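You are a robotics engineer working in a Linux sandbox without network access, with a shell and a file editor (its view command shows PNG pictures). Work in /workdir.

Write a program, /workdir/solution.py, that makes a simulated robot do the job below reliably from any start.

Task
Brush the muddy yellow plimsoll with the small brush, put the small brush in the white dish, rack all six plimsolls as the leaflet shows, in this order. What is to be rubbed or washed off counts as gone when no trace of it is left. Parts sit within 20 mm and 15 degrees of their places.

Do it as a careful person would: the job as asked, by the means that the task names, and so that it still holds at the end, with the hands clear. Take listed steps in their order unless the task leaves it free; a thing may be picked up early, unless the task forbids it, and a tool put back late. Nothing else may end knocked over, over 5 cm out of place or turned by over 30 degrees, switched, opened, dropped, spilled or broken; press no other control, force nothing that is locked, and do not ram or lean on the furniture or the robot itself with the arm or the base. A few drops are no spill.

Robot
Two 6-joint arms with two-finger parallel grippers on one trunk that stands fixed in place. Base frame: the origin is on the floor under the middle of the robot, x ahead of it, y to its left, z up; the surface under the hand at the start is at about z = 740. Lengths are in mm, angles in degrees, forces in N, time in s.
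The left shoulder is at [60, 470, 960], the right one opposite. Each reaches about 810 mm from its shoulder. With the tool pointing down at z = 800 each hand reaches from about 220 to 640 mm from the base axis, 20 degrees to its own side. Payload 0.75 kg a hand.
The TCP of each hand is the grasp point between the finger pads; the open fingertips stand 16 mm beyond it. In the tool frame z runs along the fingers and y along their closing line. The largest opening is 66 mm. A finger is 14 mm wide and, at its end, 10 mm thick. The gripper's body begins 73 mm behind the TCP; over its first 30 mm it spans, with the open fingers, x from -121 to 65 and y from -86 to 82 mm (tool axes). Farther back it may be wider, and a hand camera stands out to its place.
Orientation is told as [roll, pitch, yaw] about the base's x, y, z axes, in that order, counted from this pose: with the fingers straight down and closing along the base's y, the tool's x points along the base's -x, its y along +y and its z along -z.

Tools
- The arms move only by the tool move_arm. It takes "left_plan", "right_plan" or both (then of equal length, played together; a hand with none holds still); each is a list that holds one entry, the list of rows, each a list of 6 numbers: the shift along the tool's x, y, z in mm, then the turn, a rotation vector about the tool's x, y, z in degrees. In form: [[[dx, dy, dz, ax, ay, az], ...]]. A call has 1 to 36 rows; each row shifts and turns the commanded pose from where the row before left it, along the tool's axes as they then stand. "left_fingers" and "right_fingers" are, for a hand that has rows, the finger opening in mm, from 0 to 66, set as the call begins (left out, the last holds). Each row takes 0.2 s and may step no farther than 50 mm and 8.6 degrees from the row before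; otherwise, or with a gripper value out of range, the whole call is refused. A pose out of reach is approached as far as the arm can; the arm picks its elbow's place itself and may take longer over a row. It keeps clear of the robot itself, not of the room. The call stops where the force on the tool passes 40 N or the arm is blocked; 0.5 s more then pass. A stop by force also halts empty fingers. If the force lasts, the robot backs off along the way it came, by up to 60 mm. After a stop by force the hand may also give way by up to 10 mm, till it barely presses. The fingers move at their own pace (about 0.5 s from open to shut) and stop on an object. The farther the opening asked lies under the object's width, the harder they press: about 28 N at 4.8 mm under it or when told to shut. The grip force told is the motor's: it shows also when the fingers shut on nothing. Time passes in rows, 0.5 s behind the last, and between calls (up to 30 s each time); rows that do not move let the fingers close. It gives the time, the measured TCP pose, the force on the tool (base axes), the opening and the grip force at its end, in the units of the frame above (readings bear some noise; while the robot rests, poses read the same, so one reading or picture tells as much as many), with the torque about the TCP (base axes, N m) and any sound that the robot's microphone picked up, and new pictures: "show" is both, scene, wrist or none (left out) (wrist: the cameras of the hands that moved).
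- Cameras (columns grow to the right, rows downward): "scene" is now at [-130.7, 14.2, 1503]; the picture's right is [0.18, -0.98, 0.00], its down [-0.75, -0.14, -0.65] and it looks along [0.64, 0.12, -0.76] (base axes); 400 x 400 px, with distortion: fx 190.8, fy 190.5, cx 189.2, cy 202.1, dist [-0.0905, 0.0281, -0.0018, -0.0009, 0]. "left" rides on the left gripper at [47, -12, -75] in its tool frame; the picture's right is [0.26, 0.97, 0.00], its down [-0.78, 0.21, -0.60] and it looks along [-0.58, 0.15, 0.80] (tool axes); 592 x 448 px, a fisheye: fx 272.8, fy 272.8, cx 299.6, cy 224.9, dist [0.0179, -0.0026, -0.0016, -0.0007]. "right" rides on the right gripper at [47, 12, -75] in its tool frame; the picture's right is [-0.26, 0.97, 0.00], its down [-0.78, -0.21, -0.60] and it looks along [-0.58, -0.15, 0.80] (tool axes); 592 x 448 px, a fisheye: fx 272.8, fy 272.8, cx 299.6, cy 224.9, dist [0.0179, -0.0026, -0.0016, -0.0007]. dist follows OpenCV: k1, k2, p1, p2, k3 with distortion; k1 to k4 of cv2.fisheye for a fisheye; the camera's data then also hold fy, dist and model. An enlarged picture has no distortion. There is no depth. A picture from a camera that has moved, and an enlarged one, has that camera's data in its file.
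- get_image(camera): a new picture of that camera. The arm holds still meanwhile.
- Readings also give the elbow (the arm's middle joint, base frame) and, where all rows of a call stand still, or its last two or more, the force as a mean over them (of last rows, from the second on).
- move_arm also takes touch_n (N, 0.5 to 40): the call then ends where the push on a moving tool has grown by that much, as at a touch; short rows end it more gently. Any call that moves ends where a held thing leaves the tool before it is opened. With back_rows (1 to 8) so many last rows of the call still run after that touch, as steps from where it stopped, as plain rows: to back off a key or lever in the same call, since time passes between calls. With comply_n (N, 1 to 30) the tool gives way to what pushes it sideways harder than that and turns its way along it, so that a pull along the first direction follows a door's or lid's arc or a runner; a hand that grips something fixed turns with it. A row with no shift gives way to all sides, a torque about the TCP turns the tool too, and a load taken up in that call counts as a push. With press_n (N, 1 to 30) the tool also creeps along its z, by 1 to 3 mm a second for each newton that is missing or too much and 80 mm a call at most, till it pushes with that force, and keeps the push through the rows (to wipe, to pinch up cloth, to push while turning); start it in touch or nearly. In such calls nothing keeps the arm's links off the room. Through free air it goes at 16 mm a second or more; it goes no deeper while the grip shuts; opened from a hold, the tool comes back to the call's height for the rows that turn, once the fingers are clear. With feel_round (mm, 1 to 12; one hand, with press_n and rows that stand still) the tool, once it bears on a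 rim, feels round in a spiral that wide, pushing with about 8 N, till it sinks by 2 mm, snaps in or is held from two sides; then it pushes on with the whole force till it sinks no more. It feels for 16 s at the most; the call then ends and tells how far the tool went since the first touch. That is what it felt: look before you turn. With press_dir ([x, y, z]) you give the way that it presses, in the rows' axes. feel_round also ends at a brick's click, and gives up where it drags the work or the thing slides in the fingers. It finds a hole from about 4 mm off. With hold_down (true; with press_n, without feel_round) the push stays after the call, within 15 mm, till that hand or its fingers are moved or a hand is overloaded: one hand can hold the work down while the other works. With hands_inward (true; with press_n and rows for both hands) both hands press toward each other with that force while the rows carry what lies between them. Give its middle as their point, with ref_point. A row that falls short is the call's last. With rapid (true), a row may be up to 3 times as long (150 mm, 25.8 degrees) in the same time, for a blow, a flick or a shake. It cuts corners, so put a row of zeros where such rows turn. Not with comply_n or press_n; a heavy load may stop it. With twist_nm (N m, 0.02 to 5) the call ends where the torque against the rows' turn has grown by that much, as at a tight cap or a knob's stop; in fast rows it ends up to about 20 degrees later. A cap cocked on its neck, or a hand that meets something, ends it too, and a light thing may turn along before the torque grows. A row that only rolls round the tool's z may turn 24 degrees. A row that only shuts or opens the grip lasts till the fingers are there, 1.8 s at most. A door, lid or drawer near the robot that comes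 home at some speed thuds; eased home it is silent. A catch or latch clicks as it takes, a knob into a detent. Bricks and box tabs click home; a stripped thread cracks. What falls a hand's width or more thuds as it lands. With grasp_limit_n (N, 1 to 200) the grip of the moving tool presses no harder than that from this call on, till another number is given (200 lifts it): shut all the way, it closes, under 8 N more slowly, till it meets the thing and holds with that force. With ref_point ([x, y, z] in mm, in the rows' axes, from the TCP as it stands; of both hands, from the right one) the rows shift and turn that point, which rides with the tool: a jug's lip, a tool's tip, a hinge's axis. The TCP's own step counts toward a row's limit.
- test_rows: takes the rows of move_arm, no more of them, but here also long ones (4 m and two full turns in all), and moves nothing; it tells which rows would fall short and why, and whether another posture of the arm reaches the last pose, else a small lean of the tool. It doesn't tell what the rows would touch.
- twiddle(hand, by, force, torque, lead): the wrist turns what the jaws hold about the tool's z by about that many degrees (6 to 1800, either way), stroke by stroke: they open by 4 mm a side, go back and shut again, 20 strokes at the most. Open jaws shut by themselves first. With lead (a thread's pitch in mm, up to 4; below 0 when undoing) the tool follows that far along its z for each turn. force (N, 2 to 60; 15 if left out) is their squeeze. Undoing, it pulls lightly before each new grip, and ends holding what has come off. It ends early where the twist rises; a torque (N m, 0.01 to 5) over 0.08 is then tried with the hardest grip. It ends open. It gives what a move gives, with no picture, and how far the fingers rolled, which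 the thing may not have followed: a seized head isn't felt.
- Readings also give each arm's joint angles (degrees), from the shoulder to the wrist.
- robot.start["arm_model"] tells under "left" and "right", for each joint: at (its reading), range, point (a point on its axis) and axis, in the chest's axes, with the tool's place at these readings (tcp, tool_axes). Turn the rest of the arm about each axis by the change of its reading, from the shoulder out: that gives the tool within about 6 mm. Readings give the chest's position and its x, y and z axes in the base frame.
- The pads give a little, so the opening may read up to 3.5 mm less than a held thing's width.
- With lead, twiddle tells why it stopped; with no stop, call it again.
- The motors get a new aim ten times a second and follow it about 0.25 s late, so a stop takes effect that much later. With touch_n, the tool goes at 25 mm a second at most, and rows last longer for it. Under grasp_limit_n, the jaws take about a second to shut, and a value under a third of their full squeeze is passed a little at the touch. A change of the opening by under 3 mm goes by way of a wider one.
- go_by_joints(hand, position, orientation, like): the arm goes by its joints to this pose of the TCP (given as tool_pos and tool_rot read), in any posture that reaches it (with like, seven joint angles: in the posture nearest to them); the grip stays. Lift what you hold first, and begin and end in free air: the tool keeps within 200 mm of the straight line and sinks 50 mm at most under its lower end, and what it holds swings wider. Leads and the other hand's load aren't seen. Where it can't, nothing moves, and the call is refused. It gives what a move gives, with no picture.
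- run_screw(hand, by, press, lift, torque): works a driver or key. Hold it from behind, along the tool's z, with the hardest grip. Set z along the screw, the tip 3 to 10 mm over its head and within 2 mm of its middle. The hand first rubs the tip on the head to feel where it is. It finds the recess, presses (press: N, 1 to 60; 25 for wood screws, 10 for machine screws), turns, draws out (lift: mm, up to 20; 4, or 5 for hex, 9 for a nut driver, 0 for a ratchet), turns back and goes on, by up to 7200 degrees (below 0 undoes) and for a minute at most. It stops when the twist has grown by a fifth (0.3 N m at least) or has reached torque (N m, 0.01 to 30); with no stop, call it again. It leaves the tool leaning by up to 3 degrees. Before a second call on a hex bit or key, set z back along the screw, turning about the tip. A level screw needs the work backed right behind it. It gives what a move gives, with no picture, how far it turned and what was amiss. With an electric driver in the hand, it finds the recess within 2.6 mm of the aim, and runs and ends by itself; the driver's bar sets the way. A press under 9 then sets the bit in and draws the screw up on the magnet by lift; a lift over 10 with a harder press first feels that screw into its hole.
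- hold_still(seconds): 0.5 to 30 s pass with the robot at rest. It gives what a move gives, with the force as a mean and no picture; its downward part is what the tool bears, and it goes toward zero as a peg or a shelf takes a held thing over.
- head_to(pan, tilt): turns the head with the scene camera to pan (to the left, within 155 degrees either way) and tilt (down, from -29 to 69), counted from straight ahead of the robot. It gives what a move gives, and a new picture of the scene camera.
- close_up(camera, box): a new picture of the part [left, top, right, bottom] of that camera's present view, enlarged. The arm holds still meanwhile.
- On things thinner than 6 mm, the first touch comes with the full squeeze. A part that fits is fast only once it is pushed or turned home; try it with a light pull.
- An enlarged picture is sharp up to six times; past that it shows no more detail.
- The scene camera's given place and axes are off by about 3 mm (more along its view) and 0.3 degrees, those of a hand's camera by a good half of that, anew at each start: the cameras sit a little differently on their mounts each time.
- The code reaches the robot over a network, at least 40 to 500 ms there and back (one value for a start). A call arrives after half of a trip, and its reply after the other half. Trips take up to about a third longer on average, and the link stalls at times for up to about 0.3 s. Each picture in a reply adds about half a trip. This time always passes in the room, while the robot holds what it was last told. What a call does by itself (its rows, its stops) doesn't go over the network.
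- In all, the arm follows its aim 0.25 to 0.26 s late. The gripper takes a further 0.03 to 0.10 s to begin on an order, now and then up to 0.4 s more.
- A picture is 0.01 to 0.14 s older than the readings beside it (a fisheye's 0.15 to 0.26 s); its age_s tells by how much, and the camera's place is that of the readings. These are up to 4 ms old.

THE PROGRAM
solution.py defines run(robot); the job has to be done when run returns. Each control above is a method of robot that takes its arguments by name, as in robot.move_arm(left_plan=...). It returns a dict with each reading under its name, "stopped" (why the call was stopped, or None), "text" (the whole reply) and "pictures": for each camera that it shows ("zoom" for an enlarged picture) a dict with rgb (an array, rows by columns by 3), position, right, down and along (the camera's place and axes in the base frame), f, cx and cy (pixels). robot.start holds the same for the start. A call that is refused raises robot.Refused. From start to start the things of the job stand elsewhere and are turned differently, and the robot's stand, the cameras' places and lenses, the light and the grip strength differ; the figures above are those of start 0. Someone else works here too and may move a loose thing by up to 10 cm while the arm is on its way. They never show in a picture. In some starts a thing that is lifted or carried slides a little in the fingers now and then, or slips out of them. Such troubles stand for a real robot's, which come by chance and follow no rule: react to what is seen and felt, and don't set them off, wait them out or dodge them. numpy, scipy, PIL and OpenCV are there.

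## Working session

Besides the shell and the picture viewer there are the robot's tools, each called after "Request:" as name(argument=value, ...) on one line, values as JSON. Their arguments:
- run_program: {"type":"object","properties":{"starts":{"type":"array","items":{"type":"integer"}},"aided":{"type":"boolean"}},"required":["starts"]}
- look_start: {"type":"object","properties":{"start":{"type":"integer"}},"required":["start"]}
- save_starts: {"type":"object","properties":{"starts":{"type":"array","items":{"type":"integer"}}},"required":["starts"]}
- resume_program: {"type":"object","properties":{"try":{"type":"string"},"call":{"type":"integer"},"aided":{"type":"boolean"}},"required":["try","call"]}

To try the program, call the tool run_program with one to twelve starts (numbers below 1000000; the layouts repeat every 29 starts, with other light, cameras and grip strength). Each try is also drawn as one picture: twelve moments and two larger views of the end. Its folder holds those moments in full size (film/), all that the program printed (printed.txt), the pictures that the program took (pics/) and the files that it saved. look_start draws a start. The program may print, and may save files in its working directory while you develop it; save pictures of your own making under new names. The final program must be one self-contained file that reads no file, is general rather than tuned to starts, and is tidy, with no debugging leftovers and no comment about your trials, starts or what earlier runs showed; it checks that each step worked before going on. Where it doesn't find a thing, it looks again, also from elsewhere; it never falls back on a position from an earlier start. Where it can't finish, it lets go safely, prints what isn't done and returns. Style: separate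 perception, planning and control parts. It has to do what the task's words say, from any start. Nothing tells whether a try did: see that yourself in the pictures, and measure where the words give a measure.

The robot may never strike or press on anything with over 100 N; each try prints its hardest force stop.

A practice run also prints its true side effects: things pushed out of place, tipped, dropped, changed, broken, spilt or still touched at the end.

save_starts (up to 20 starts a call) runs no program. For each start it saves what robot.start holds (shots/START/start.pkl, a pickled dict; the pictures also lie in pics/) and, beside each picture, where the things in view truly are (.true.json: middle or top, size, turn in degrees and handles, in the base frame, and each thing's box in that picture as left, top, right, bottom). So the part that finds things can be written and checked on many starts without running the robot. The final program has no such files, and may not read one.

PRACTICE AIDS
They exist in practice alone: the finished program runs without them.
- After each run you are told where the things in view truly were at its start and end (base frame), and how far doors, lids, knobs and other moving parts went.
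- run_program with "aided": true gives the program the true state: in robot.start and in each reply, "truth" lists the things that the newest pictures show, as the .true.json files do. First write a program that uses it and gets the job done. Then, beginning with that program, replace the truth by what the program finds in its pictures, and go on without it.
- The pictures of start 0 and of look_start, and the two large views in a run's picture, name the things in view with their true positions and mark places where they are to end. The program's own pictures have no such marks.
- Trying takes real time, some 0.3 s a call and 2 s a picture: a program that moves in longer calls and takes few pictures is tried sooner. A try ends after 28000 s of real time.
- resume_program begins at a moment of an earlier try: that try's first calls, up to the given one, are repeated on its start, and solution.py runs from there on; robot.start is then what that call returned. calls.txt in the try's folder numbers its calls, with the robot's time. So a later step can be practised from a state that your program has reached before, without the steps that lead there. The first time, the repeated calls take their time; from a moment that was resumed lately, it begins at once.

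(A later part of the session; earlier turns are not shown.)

```bash
cd /workdir; cat src/p4a_planning.py
```

```text
# =============================================================================
# Planning: grasps, places and paths
# =============================================================================

JOINT_LOW = np.array([-170, -90, 30, -130, 18, -170])
JOINT_HIGH = np.array([170, 66, 160, 130, 120, 170])
LEANS = (0, 10, -10, 20, -20, 30, -30, 40, -40)
HOVER = 70.0
DETOUR = 3.0        # the cost of setting a thing down on the way
STROKE = 17.0       # how far the brush goes to either side
PLAY = 16.0         # by how much the fingers are wider than what they come down on
PARKED = {"left": shift(250, 600, 1080) @ POINTING_DOWN, "right": shift(250, -560, 1080) @ POINTING_DOWN}


def raised(pose, height):
    return shift(z=height) @ pose


def hand_points(opening):
    return np.vstack([finger_points(opening), BODY_SKIN])


OPEN_HAND = hand_points(FULLY_OPEN)


def grasps_of(shape, leans=LEANS):
    """(cost, tool pose in the thing's frame): across its width, leaning along its length."""
    grasps = [(cost + (lean / 25) ** 2, shift(*point) @ turn(Y, lean) @ turn(Z, flip) @ POINTING_DOWN)
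              for cost, point in shape.holds for lean in leans for flip in (0, 180)]
    return [(cost, grasp) for cost, grasp in grasps
            if min(solid.distance(carry(grasp, BODY_SKIN)).min() for solid in shape.solids) > 6]


class Obstacles:
    """A snapshot of placed solids above the table."""

    def __init__(self, parts):
        self.parts = [(inverse(pose), solid) for pose, solid in parts]
        corners = [carry(pose, solid.corners) for pose, solid in parts]
        self.low = np.array([c.min(0) for c in corners]).reshape(-1, 3)
        self.high = np.array([c.max(0) for c in corners]).reshape(-1, 3)

    def distance(self, pose, points, enough=30.0):
        """The least distance of the placed points from any solid, up to what is enough."""
        points = carry(pose, points)
        low, high, least = self.low - enough, self.high + enough, enough
        for k in np.flatnonzero(((low < points.max(0)) & (high > points.min(0))).all(1)):
            back, solid = self.parts[k]
            near = points[((points > low[k]) & (points < high[k])).all(1)]
            least = solid.distance(carry(back, near)).min(initial=least)
        return least

    def clearance(self, pose, points, enough=30.0):
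        """The same, and from the table, whose level is known better."""
        return min(self.distance(pose, points, enough), 2 * ((points @ pose[Z, :3]).min() + pose[Z, 3] - TABLE_Z))


@dataclass
class Place:
    """A pose for a thing, in the frame of the thing that it goes on or into."""
    base: str
    pose: np.ndarray
    cost: float = 0.0
    stroke: float = 0.0     # how far the thing is to be moved to and fro there, along its length

    def where(self, world):
        return world.pose(self.base) @ self.pose


@dataclass
class Leg:
    """One hand takes a thing, with the tool at `grasp` in the thing's frame, to a goal or to a stop on the way."""
    hand: str
    grasp: np.ndarray
    place: Place
    cost: float
    final: bool


class Planner:
    def __init__(self, world):
        self.world = world
        self.setbacks = []      # (hand, tool pose) where something has gone wrong

    def solids(self, but=()):
        return self.world.solids([name for name in self.world.things if name not in but]) + [(np.eye(4), STAND)]

    def obstacles(self, but=(), arm=None):
        return Obstacles(self.solids(but) + (self.world.arm_solids(arm) if arm else []))

    def reach(self, hand, tool):
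        """The joint readings for a tool pose, or None where the arm would be near a limit or its stand."""
        joints = self.world.joints_for(hand, tool)
        if joints is None or (joints < JOINT_LOW).any() or (joints > JOINT_HIGH).any():
            return None
        if STAND.distance(tool[:3, 3]) < 200 and STAND.distance(carry(tool_at(hand, joints), OPEN_HAND)).min() < 4:
            return None
        return joints

    # ---- grasps

    def strain(self, hand, tool):
        """A cost for being at a pose and above it: for a stretched arm, and for setbacks there."""
        low = self.reach(hand, tool)
        high = None if low is None else self.reach(hand, raised(tool, HOVER))
        if high is None or abs(high - low).max() > 45:
            return np.inf
        stretch = sum(np.interp(q[2], (30, 50), (1, 0)) + np.interp(q[4], (18, 35), (1, 0)) for q in (low, high)) / 2
        return stretch + sum(1.5 for who, pose in self.setbacks if who == hand
                             and np.linalg.norm((pose - tool)[:2, 3]) < 25 and gap(pose, tool)[1] < 12)

    @staticmethod
    def tightness(tool, points, obstacles):
        """A cost for coming down to a pose with open fingers; infinite where the hand would touch."""
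        room = 12.0
        for height in (0, 20, 40):
            room = obstacles.clearance(raised(tool, height), points, room)
            if room <= 2:
                return np.inf
        return ((12 - room) / 4) ** 2

    def options(self, name):
        """(cost, hand, grasp) for each way to hold a thing; the first is the present one, if it is held."""
        thing = self.world.things[name]
        present = [(0, thing.hand, inverse(self.world.grip(name)))] if thing.hand else []
        return present + [(cost, hand, grasp) for cost, grasp in grasps_of(thing.shape) for hand in HANDS]

    def costs(self, name, options, pose, obstacles, wanted=None):
        """The cost of each option, or of the wanted ones, with the thing at a pose."""
        points = hand_points(self.world.things[name].shape.width + PLAY)
        costs = np.full(len(options), np.inf)
        for k in range(len(options)) if wanted is None else np.flatnonzero(wanted):
            cost, hand, grasp = options[k]
            costs[k] = cost / 2 + self.strain(hand, pose @ grasp)
            if np.isfinite(costs[k]):
                costs[k] += self.tightness(pose @ grasp, points, obstacles)
        return costs

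    def taking(self, name, options):
        """The cost of each option with the thing where it is."""
        if self.world.things[name].hand:
            return np.r_[0, np.full(len(options) - 1, np.inf)]
        return self.costs(name, options, self.world.pose(name), self.obstacles([name]))

    def leaving(self, name, options, place, wanted=None):
        """The cost of each option with the thing at a place."""
        obstacles = self.obstacles([name] if place.base == "rack" else [name, place.base])
        poses = [place.where(self.world) @ shift(x=end) for end in {-place.stroke, place.stroke}]
        return place.cost + np.max([self.costs(name, options, pose, obstacles, wanted) for pose in poses], axis=0)

    def next_leg(self, name, goals):
        """The first leg of the cheapest way to one of the goals: straight there, or by way of a stop."""
        def cheapest(costs, place, final):
            k = np.argmin(costs)
            return Leg(*options[k][1:], place, costs[k], final)

        options = self.options(name)
        taking = self.taking(name, options)
        best = min((cheapest(taking + self.leaving(name, options, goal, taking < np.inf), goal, True) for goal in goals),
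                   key=lambda leg: leg.cost)
        if best.cost < (np.inf if self.world.things[name].hand else taking.min() + DETOUR + 1):
            return best
        leaving = np.min([self.leaving(name, options, goal) for goal in goals[::len(goals) // 12 + 1]], axis=0)
        for stop in self.free_places(name):
            if best.cost <= taking.min() + leaving.min() + DETOUR + 2 * stop.cost + 1:
                break
            there = self.leaving(name, options, stop, np.minimum(taking, leaving) < best.cost - DETOUR)
            leg = cheapest(taking + there + (there + leaving).min() + DETOUR, stop, False)
            best = min(best, leg, key=lambda leg: leg.cost)
        return best

    # ---- free places

    def free_places(self, name):
        """Roomy places between the arms, on the table or on the rack, the best first."""
        shape, rack, ground = self.world.things[name].shape, self.world.pose("rack"), self.world.ground
        obstacles, places = self.obstacles([name]), []
        for x, y, yaw in grid(np.arange(200, 600, 25), np.arange(-200, 201, 25), np.arange(-180, 180, 22.5)):
            pose = flat(x, y, TABLE_Z, yaw)
            if ground.distance(carry(pose, shape.skin)).max() < 0:
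                room = min(obstacles.distance(raised(pose, height), shape.skin, 28) for height in (0, 40))
                if room > 12:
                    places.append(Place("rack", inverse(rack) @ pose, (28 - room) / 28 + abs(y) / 400))
        beside = self.obstacles([name, "rack"])
        for y, yaw, flip in grid(np.arange(-200, 201, 25), (-40, -20, 0, 20, 40), (0, 180)):
            pose = flat(0, y, RACK.TOP, yaw + flip)
            if name in PLIMSOLLS and abs((rack @ pose)[Y, 3]) < 120 and beside.distance(rack @ pose, shape.skin) > 20:
                places.append(Place("rack", pose, 1 + abs(yaw) / 80))
        return sorted(places, key=lambda place: place.cost)

    # ---- paths

    def lifted(self, hand, tool, height, drawn_in):
        """Joints for the tool at least so high and drawn in towards the shoulder, further if need be."""
        inward = unit((SHOULDER[hand][:3, 3] - tool[:3, 3]) * (1, 1, 0))
        for far in np.arange(drawn_in, drawn_in + 160, 20):
            joints = self.reach(hand, shift(*inward * far) @ raised(tool, max(0, height - tool[Z, 3])))
            if joints is not None:
                return joints
        return None

    def line(self, hand, goals):
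        """Joint waypoints that take the tool straight from pose to pose."""
        path = []
        for start, goal in zip([self.world.tool(hand), *goals], goals):
            far, turned = gap(start, goal)
            parts = np.linspace(0, 1, int(max(far / 10, turned / 4)) + 2)[1:]
            path += [self.world.joints_for(hand, blend(start, goal, part)) for part in parts]
        if any(joints is None for joints in path):
            raise Trouble(f"the {hand} hand can't reach that far")
        return path

    def bulk(self, hand, opening):
        """Points on a hand and its load, in the tool's frame."""
        held = self.world.held_by(hand)
        load = [carry(self.world.grip(held), self.world.things[held].shape.skin)] if held else []
        return np.vstack([hand_points(opening), *load])

    def way_up(self, hand, but=()):
        """The nearest pose that the hand and its load can slide to and rise from; None if there is none."""
        tool, points = self.world.tool(hand), self.bulk(hand, self.world.stances[hand].opening)
        obstacles = self.obstacles([self.world.held_by(hand), *but])
        snug = min(obstacles.distance(tool, points), 2) - 2
        offsets = np.unique(np.r_[-24:25:6, -132:133:12])
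        for x, y, yaw in sorted(grid(offsets, offsets, np.arange(-80, 81, 20)), key=np.linalg.norm):
            aside = nudge(tool, np.array([x, y, 0, 0, 0, yaw]))
            parts = np.linspace(0, 1, int(np.linalg.norm((x, y, yaw)) / 5) + 2)[1:]
            if (all(obstacles.distance(raised(aside, height), points, 4) > 2 for height in (24, 8, 16, 34, 46, 60))
                    and np.isfinite(self.strain(hand, aside))
                    and all(obstacles.distance(blend(tool, aside, part), points, 4) > snug for part in parts)):
                return aside
        return None

    def route(self, hand, goal, opening):
        """Joint waypoints that take the hand and its load to a pose, clear of everything."""
        world = self.world
        start, first, last = world.tool(hand), world.stances[hand].joints, self.reach(hand, goal)
        if last is None:
            raise Trouble(f"the {hand} hand can't reach that far")
        points, obstacles = self.bulk(hand, opening), self.obstacles([world.held_by(hand)], other(hand))
        ends = [(tool[:3, 3], obstacles.clearance(tool, points) - 3) for tool in (start, goal)]

        def spare(path):
            least = np.inf
            for a, b in zip([first] + path, path):
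                for joints in np.linspace(a, b, int((abs(b - a) / (2, 2, 2, 5, 4, 6)).max()) + 2)[1:]:
                    tool = world.tool_for(hand, joints)
                    needed = min(22, *(room + np.linalg.norm(tool[:3, 3] - end) / 8 for end, room in ends))
                    least = min(least, obstacles.clearance(tool, points) - needed)
                    if least < -12:
                        return least
            return least

        paths = [[last]]
        for drawn_in, height in itertools.product((0, 70, 150), (870, 910, 950, 1000, 1060)):
            out, back = (self.lifted(hand, tool, height, drawn_in) for tool in (start, goal))
            paths += [[joints for joints in via if joints is not None] + [last] for via in ([out], [back], [out, back])]
        best, most = None, -12
        for path in paths:
            room = spare(path)
            if room >= 0:
                return path
            if room > most:
                best, most = path, room
        if best is None:
            raise Trouble(f"no clear path was found for the {hand} hand")
        return best

    # ---- looking

    def lookouts(self, hand, point):
        """Tool poses from which the hand's camera sees a point, each from another side."""
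        towards = (point - SHOULDER[hand][:3, 3]) * (1, 1, 0)
        bearing = np.degrees(np.arctan2(towards[Y], towards[X]))
        spot = SHOULDER[hand][:3, 3] + unit(towards) * np.clip(np.linalg.norm(towards) - 60, 300, 500)
        return [flat(spot[X], spot[Y], height, bearing + yaw) @ POINTING_DOWN
                for height, yaw in ((960, 0), (925, 50), (925, -50))]

    def viewpoint(self, hand, name, points):
        """A tool pose near the present one from which the hand's camera looks down on points of a thing."""
        world, opening = self.world, self.world.stances[hand].opening
        tool, points, best = world.tool(hand), carry(world.pose(name), points), (np.inf, None)
        held = world.held_by(hand)
        own = finger_solids(np.eye(4), opening) + [(world.grip(held), s) for s in world.things[held].shape.solids]
        others = world.solids(set(world.things) - {name, held})
        for x, y, z in grid(np.arange(-100, 101, 25), np.arange(-100, 101, 25), (0, 35)):
            pose = shift(x, y, z) @ tool
            camera = pose @ world.mounts[hand]
            sight = unit(points.mean(0) - camera[:3, 3])
            cost = 2 + sight[Z] - sight @ camera[:3, Z] + np.hypot(x, y) / 1000
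            rim = np.vstack([points + 12 * np.r_[side, 0] for side in compass(4)])
            if cost < best[0] and self.reach(hand, pose) is not None and not any(
                    solid.hides(carry(inverse(place), camera[:3, 3]), carry(inverse(place), rim)).any()
                    for place, solid in others + [(pose @ place, solid) for place, solid in own]):
                best = cost, pose
        if best[1] is None:
            raise Trouble(f"the {hand} camera can't get a clear view of the {name}")
        return best[1]

    # ---- brushing

    def brushing_places(self, name, slope, roll, bearings):
        """Places for the brush flat on a shoe's toe, where its strokes stay clear of all else."""
        shoe, obstacles = self.world.things[name].shape, self.obstacles([name, "brush"])
        tilt = turn(Y, slope) @ turn(X, roll)
        height = ((shoe.toe[shoe.toe[:, X] > 34] - shoe.TOE_MIDDLE) @ tilt[:3, Z]).max()
        places = []
        for bearing in bearings:
            for offset in (0, 8, -8, 16, -16, 24, -24):
                pose = shift(*shoe.TOE_MIDDLE) @ tilt @ flat(0, 0, height, bearing) @ shift(x=offset)
                place = Place(name, pose, abs(np.cos(np.radians(bearing))) + (offset / 16) ** 2, STROKE)
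                if all(obstacles.clearance(place.where(self.world) @ shift(end, 0, -3), BRUSH.skin) > 6
                       for end in (-STROKE, 0, STROKE)):
                    places.append(place)
                    break
        return places
```

```bash
cd /workdir; cat src/p4b_pushing.py src/p6_job.py
```

```text
# =============================================================================
# Planning: pushing a thing to where the fingers have room to take it
# =============================================================================

class Chart:
    """Distances to the obstacles on a lattice round a spot on the table, to try many positions at once."""

    CELL, SPAN, MARGIN, LEVELS, FAR, ARM = 2.0, 66, 110, 130, 14.0, 590.0

    def __init__(self, frame, parts):
        self.frame = frame
        across = np.arange(-self.SPAN - self.MARGIN, self.SPAN + self.MARGIN + 1, dtype=np.float32) * self.CELL
        axes = across, across, np.arange(self.LEVELS, dtype=np.float32) * self.CELL
        field = np.full([len(axis) for axis in axes], self.FAR, np.float32)
        for pose, solid in parts:
            corners = carry(inverse(frame) @ pose, solid.corners)
            cut = tuple(slice(*np.searchsorted(axis, (low - self.FAR, high + self.FAR)))
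                        for axis, low, high in zip(axes, corners.min(0), corners.max(0)))
            x, y, z = np.ix_(*(axis[part] for axis, part in zip(axes, cut)))
            faces = (solid.faces @ inverse(pose) @ frame).astype(np.float32)
            field[cut] = np.minimum(field[cut], reduce(np.maximum, (a * x + b * y + d + c * z for a, b, c, d in faces)))
        self.field = np.ascontiguousarray(np.moveaxis(field.clip(-self.FAR) * 4, 2, 0).round(), np.int8)
        self.from_above = np.minimum.accumulate(self.field[::-1])[::-1]
        self.stations = np.stack(np.meshgrid(*[across[self.MARGIN:-self.MARGIN]] * 2, [0], indexing="ij"), -1)[:, :, 0]

    def room(self, points, field, every=1):
        """The clearance of the points, when shifted to each station, or to every few."""
        x, y, z = np.round(points / self.CELL).astype(int).T
        inside = (np.maximum(abs(x), abs(y)) <= self.MARGIN) & (z < self.LEVELS)
        windows = sliding_window_view(field, self.stations.shape[:2], axis=(1, 2))[..., ::every, ::every]
        return windows[z[inside].clip(0), x[inside] + self.MARGIN, y[inside] + self.MARGIN].min(0) / np.float32(4)

    def spare_reach(self, tool, every=1):
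        """By how much the nearer arm is long enough for a tool pose, when shifted to each station."""
        wrist = carry(raised(tool, HOVER / 2), (0, 0, -WRIST_TO_TCP))
        shoulders = carry(inverse(self.frame), [SHOULDER[hand][:3, 3] for hand in HANDS]) - wrist
        x, y = self.stations[::every, :1, X], self.stations[:1, ::every, Y]
        return self.ARM - np.sqrt(np.minimum(*((x - a) ** 2 + (y - b) ** 2 + c ** 2 for a, b, c in shoulders)))

    def cells(self, xy):
        return tuple(np.clip(np.round(xy / self.CELL).astype(int) + self.SPAN, 0, 2 * self.SPAN).T)


@dataclass
class Push:
    """The tool comes down at `start` and goes straight to `end`; the thing should then be at `outcome`."""
    hand: str
    opening: float
    start: np.ndarray
    end: np.ndarray
    outcome: np.ndarray


class PushPlanner:
    """Tries thousands of straight fingertip pushes in a model of sliding, a few pushes ahead.

    A state is the thing's x, y and turn (radians) in the chart's frame; points of the plane are complex.
    """

    TURNS, STEP, STEPS, TOUCH_Z, FRICTION = 48, 3.0, 28, 31.0, 0.7
    LOST = 400.0

    def __init__(self, planner, name):
        world = planner.world
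        self.planner, self.name, self.shape = planner, name, world.things[name].shape
        self.random = np.random.default_rng(len(planner.setbacks))
        frame = flat(*world.pose(name)[:2, 3], TABLE_Z, yaw_of(world.pose("rack")))
        self.chart = Chart(frame, planner.solids([name]))
        self.state = np.array([0, 0, np.radians(yaw_of(inverse(frame) @ world.pose(name)))])
        self.sides = compass(24) @ (1, 1j)
        self.bounds = (self.shape.skin[:, :2] @ compass(24).T).max(0)
        self.gyration = 0.75 * self.bounds.max()
        self.map_attitudes()
        self.map_prospects(world.ground)

    def map_attitudes(self):
        """Ways to hold the hand: where each can be, and the outlines of its fingers at the thing's height."""
        self.attitudes, tips, rooms = [], [], []
        leans = [(X, 0)] + list(itertools.product((X, Y), (-45, -30, -15, 15, 30, 45)))
        for (axis, lean), yaw, opening, low in itertools.product(leans, (0, 90, 180, 270), (0, 20, 57), (6, 18)):
            tool = turn(axis, lean) @ turn(Z, yaw) @ POINTING_DOWN
            tool = raised(tool, low - carry(tool, finger_points(opening))[:, Z].min())
            points, fingers = carry(tool, hand_points(opening)), np.split(carry(tool, finger_points(opening)), 2)
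            grazes = any(abs(finger[:, Z].min() - self.TOUCH_Z) < 7 for finger in fingers)
            within = self.chart.spare_reach(tool) > 0
            if within.any() and not grazes and carry(tool, BODY_SKIN)[:, Z].min() > 52:
                self.attitudes.append((tool, opening, abs(lean) / 15))
                rooms.append([np.where(within, self.chart.room(points, field), 0)
                              for field in (self.chart.from_above, self.chart.field)])
                lows = [finger[finger[:, Z] < self.TOUCH_Z, :2] for finger in fingers]
                tips.append([low[np.argmax(low @ compass(8).T, 0)] @ (1, 1j) if len(low) else np.full(8, 1e4 + 0j)
                             for low in lows])
        self.tips, (self.room_above, self.room_beside) = np.array(tips), np.moveaxis(rooms, 1, 0)

    def map_prospects(self, ground):
        """For each state: the thing's clearance, and how far it would have to slide to be taken with ease."""
        chart, points = self.chart, hand_points(self.shape.width + PLAY)
        on_table = ground.distance(carry(chart.frame, chart.stations)) < 15
        on_table[[0, -1]] = on_table[:, [0, -1]] = False
        grasps, fits, prospects = grasps_of(self.shape, (0, -25, 25)), [], []
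        for yaw in np.arange(self.TURNS) * 360 / self.TURNS:
            fits.append(np.where(on_table, chart.room(carry(turn(Z, yaw), self.shape.skin), chart.field), -chart.FAR))
            prospect = self.LOST
            for cost, grasp in grasps:
                tool = turn(Z, yaw) @ grasp
                room, spare = chart.room(carry(tool, points), chart.from_above, 3), chart.spare_reach(tool, 3)
                effort = 3 * (cost + chart.FAR - room) + np.maximum(30 - spare, 0) / 3
                prospect = np.minimum(prospect, np.where((spare > 0) & (room > 4), effort, self.LOST))
            prospects.append(prospect)
        self.fits = np.array(fits)
        free = ndimage.maximum_filter(self.fits, (1, 3, 3))[:, ::3, ::3] > -1
        steps = (np.moveaxis(np.indices((3, 3, 3)), 0, -1) - 1) * (2 * np.pi * self.gyration / self.TURNS, 6, 6)
        prospect = np.array(prospects)
        for _ in range(40):
            prospect = ndimage.grey_erosion(np.where(free, prospect, self.LOST),
                                            structure=-np.linalg.norm(steps, axis=-1), mode="wrap")
        self.prospect = ndimage.gaussian_filter(np.minimum(prospect, ndimage.minimum_filter(prospect, 5) + 30), 0.8,
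                                                mode="wrap")

    def look_up(self, at, angle):
        """The clearance and the prospect of states."""
        turns, cells = angle * self.TURNS / (2 * np.pi), self.chart.cells(np.c_[at.real, at.imag])
        return (self.fits[(np.round(turns).astype(int) % self.TURNS, *cells)],
                ndimage.map_coordinates(self.prospect, [turns, *np.divide(cells, 3)], order=1, mode="grid-wrap"))

    def nearest(self, tips):
        """Of each row of points in the thing's frame, the one nearest to it: point, distance, outward normal."""
        heights = (tips[..., None] * self.sides.conj()).real - self.bounds
        rows, first = np.arange(len(tips)), heights.max(-1).argmin(-1)
        return tips[rows, first], heights[rows, first].max(-1), self.sides[heights[rows, first].argmax(-1)]

    def sample(self, state, count=5000):
        """Pushes that begin just clear of the thing: attitude, start, direction, and the gap at the start."""
        at, spin = state[X] + 1j * state[Y], np.exp(1j * state[2])
        around = (self.random.uniform(-1, 1, (100 * count, 2)) * (self.bounds[[0, 6]] + 55)) @ (1, 1j)
        start = np.round((at + spin * around) / self.chart.CELL) * self.chart.CELL
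        attitude = self.random.integers(len(self.attitudes), size=len(start))
        room = self.room_above[(attitude, *self.chart.cells(np.c_[start.real, start.imag]))]
        keep = np.flatnonzero((room > 2) & (np.maximum(abs(start.real), abs(start.imag)) < 130))
        keep = keep[np.argsort(self.random.random(len(keep)) * room[keep])][:12 * count]
        attitude, start = attitude[keep], start[keep]
        _, clear, outward = self.nearest((self.tips[attitude].reshape(-1, 16) + start[:, None] - at) / spin)
        bearing = np.angle(-outward * spin) + self.random.uniform(-0.9, 0.9, len(start))
        way = np.exp(1j * np.round(bearing / (np.pi / 8)) * np.pi / 8)
        keep = np.flatnonzero((clear > 2) & (clear < 9))[:count]
        return attitude[keep], start[keep], way[keep], clear[keep]

    def yielding(self, tips, way):
        """How a thing shifts and turns, in its own frame, to get out of the way of a finger."""
        point, clear, outward = self.nearest(tips)
        lever, inward = 1j * point, -outward
        force = (way - lever * (way * lever.conj()).real / (self.gyration ** 2 + abs(lever) ** 2)) / inward
        force = inward * (1 + 1j * np.clip(force.imag / np.maximum(force.real, 1e-3), -self.FRICTION, self.FRICTION))
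        spin = (force * lever.conj()).real / self.gyration ** 2
        amount = np.maximum(-clear, 0) / np.maximum(((force + lever * spin) / inward).real, 0.4)
        return force * amount, spin * amount

    def outcomes(self, state):
        """Rows of: cost, prospect, the state reached, attitude, and the hand's first and last x and y."""
        attitude, start, way, clear = self.sample(state)
        at, angle = np.full(len(start), state[X] + 1j * state[Y]), np.full(len(start), state[2])
        room = self.room_above[(attitude, *self.chart.cells(np.c_[start.real, start.imag]))]
        risk = np.array([cost for _, _, cost in self.attitudes])[attitude] + 2 * np.maximum(6 - clear, 0)
        least, alive, rows = np.minimum(self.look_up(at, angle)[0] - 1, 0.5), np.ones(len(start), bool), []
        for length in self.STEP * np.arange(1, self.STEPS + 1):
            hand = start + way * length
            for finger in (0, 1):
                spin = np.exp(1j * angle)
                moved, turned = self.yielding((self.tips[attitude, finger] + (hand - at)[:, None]) / spin[:, None],
                                              way / spin)
                at, angle = at + moved * spin, angle + turned
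            room = np.minimum(room, self.room_beside[(attitude, *self.chart.cells(np.c_[hand.real, hand.imag]))])
            fits, prospect = self.look_up(at, angle)
            alive &= (room > 2) & (fits > least) & (np.maximum(abs(hand.real), abs(hand.imag)) < 130)
            swing = abs(angle - state[2]) * self.gyration
            cost = 4 + risk + 2.5 * np.maximum(7 - room, 0) + length / 12 + swing / 6
            rows.append(np.c_[cost, prospect, at.real, at.imag, angle, attitude, start.real, start.imag,
                              hand.real, hand.imag][alive & (abs(at - state[X] - 1j * state[Y]) + swing > 10)])
        return np.vstack(rows)

    def push_for(self, row):
        """The Push that a row of outcomes stands for, or None if no arm can make it."""
        frame, (tool, opening, _) = self.chart.frame, self.attitudes[int(row[5])]
        start, end = frame @ shift(*row[6:8]) @ tool, frame @ shift(*row[8:10]) @ tool
        strain, hand = min((self.planner.strain(hand, start) + self.planner.strain(hand, end), hand) for hand in HANDS)
        outcome = frame @ flat(*row[2:4], 0, np.degrees(row[4]))
        return Push(hand, opening, start, end, outcome) if np.isfinite(strain) else None

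    def verify(self, push, prospect):
        """A prospect, made worse if the arms can't in fact take the thing after that push."""
        planner, name, doubt = self.planner, self.name, 24
        if prospect < doubt:
            cost = planner.costs(name, planner.options(name), push.outcome, planner.obstacles([name])).min()
            return np.clip(4 * cost, prospect, doubt)
        return prospect

    def plan(self, depth=3, breadth=6):
        """The first push of the most promising series."""
        beam, best = [(0.0, self.state, None)], (np.inf, None)
        for _ in range(depth):
            ahead = []
            for spent, state, first in beam:
                rows, kept = self.outcomes(state), []
                for row in rows[np.argsort(rows[:, 0] / 3 + rows[:, 1])][:4000]:
                    differs = all(np.linalg.norm((row[2:5] - k) * (1, 1, self.gyration)) > 14 for k in kept)
                    push = self.push_for(row) if differs and len(kept) < breadth else None
                    if push:
                        kept.append(row[2:5])
                        ahead.append((spent + row[0], row[2:5], first or push, self.verify(push, row[1])))
            ahead.sort(key=lambda node: node[0] / 3 + node[3])
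            if ahead and ahead[0][0] / 3 + ahead[0][3] < best[0]:
                best = ahead[0][0] / 3 + ahead[0][3], ahead[0][2]
            if not ahead or ahead[0][3] < 12:
                break
            beam = [node[:3] for node in ahead[:breadth]]
        return best[1]

# =============================================================================
# The job
# =============================================================================

MUDDY = "left yellow plimsoll"
TOUCHES = (15, 0), (22, 0), (15, 9), (15, -9)       # the brush's slope towards the toe, and its roll
GOALS = {"brush": [Place("dish", flat(0, 0, DISH_FLOOR, yaw)) for yaw in (0, 180)],
         **{name: [Place("rack", RACK.place_of(shoe))] for name, shoe in PLIMSOLLS.items()}}


class Job:
    def __init__(self, robot):
        self.robot, self.world = robot, World()
        self.planner = Planner(self.world)
        self.motion = Motion(robot, self.world, self.planner)
        self.lookout = Lookout(robot, self.world, self.planner, self.motion)
        self.handling = Handling(self.world, self.planner, self.motion, self.lookout)
        self.calibrated, self.rounds, self.clean_rounds = set(), 0, 0

    def steps(self):
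        return ([("find everything", self.take_stock), ("brush the muddy plimsoll", self.brush_shoe),
                 ("put the brush in the dish", partial(self.put_away, "brush"))]
                + [(f"rack the {colour} plimsolls", partial(self.rack_pair, colour)) for colour in COLOURS]
                + [("see that all is in its place", self.look_over)])

    def persist(self, step, tries=8):
        """Do a step; after trouble, take stock and go on with it from how things then are."""
        for attempt in range(tries):
            try:
                if attempt:
                    self.recover()
                step()
                return True
            except (Trouble, self.robot.Refused) as trouble:
                print("trouble:", trouble)
        return False

    def recover(self):
        for hand in HANDS:
            self.planner.setbacks.append((hand, self.world.tool(hand)))
            self.handling.withdraw(hand)
        self.take_stock()

    def loaded_hands(self):
        return [hand for hand in HANDS if self.world.held_by(hand)]

    def take_stock(self):
        """Know where everything is, and the arms' errors."""
        for hand in HANDS:
            if hand not in self.loaded_hands():
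                self.motion.arms[hand].opening = FULLY_OPEN
                self.motion.park(hand)
        self.lookout.survey()
        if "rack" in self.lookout.missing():
            raise Trouble("the rack was not found")
        for hand in sorted(set(HANDS) - self.calibrated):
            self.motion.park(other(hand))
            self.lookout.calibrate(hand)
            self.calibrated.add(hand)
        if set(self.lookout.missing()) - {"leaflet"}:
            self.lookout.roam(self.loaded_hands() or HANDS)
        if self.world.ground is None:
            self.world.note_ground()

    def make_room(self, name):
        """Push a thing, if need be, to where the fingers get round it."""
        for _ in range(10):
            if self.planner.taking(name, self.planner.options(name)).min() < 5:
                return
            push = PushPlanner(self.planner, name).plan()
            if push is None:
                return
            self.motion.park(other(push.hand))
            self.handling.push(name, push)

    def fetch(self, name, goals):
        """Get a thing into a hand that can bring it to one of the goals; returns that last leg."""
        for _ in range(4):
            self.make_room(name)
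            leg = self.planner.next_leg(name, goals())
            if not np.isfinite(leg.cost):
                raise Trouble(f"no way was found to move the {name}")
            self.motion.park(other(leg.hand))
            if not self.world.held_by(leg.hand):
                self.handling.pick(leg.hand, name, leg.grasp)
            if leg.final:
                return leg
            self.handling.place(leg.hand, name, leg.place)
        raise Trouble(f"the {name} gets no nearer to its place")

    def brush_shoe(self):
        """Brush in rounds, until the toe has looked clean after two of them running."""
        while self.clean_rounds < 2:
            if self.rounds > 8:
                raise Trouble("mud still shows on the plimsoll")
            leg = self.fetch("brush", lambda: self.planner.brushing_places(MUDDY, *TOUCHES[0], range(-180, 180, 15)))
            self.motion.travel(leg.hand, raised(self.handling.tool_for("brush", leg.place), 50))
            for slope, roll in TOUCHES:
                for place in self.planner.brushing_places(MUDDY, slope, roll, [yaw_of(leg.place.pose)]):
                    if np.isfinite(self.planner.leaving("brush", self.planner.options("brush")[:1], place)[0]):
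                        self.handling.scrub(leg.hand, place, min(7 + 2 * (self.rounds - self.clean_rounds), 14))
            self.motion.slide(leg.hand, raised(self.world.tool(leg.hand), 35))
            clean = self.lookout.mud(leg.hand, MUDDY) < 1
            self.rounds, self.clean_rounds = self.rounds + 1, self.clean_rounds + 1 if clean else 0

    def in_place(self, name):
        misses = [gap(goal.where(self.world), self.world.pose(name)) for goal in GOALS[name]]
        return not self.world.things[name].hand and any(far < 12 and turned < 10 for far, turned in misses)

    def put_away(self, name):
        for _ in range(3):
            if not self.in_place(name):
                leg = self.fetch(name, lambda: GOALS[name])
                self.handling.place(leg.hand, name, leg.place)
        if not self.in_place(name):
            raise Trouble(f"the {name} does not stay in its place")

    def rack_pair(self, colour):
        """Rack the two shoes of a colour: first one that is held, else the one nearer to its place."""
        def way(name):
            far = gap(GOALS[name][0].where(self.world), self.world.pose(name))[0]
            return 0 if self.world.things[name].hand else far

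        for name in sorted((name for name, shoe in PLIMSOLLS.items() if shoe.colour == colour), key=way):
            self.put_away(name)

    def look_over(self):
        """With the hands clear, see that everything is in its place, and put back what isn't."""
        for _ in range(3):
            self.take_stock()
            astray = sorted((name for name in GOALS if not self.in_place(name)),
                            key=lambda name: not self.world.things[name].hand)
            if not astray:
                return
            for name in astray:
                self.put_away(name)
        raise Trouble("things do not stay in their places")

    def give_up(self):
        """Set down whatever is held, and take the hands out of the way."""
        for hand in HANDS:
            self.persist(partial(self.handling.set_aside, hand), 2)
            self.persist(partial(self.motion.park, hand), 2)


def run(robot):
    job = Job(robot)
    steps = job.steps()
    for done, (title, step) in enumerate(steps):
        if not job.persist(step):
            job.give_up()
            print("Not done:", "; ".join(title for title, _ in steps[done:]))
            return
    print("The job is done.")
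```

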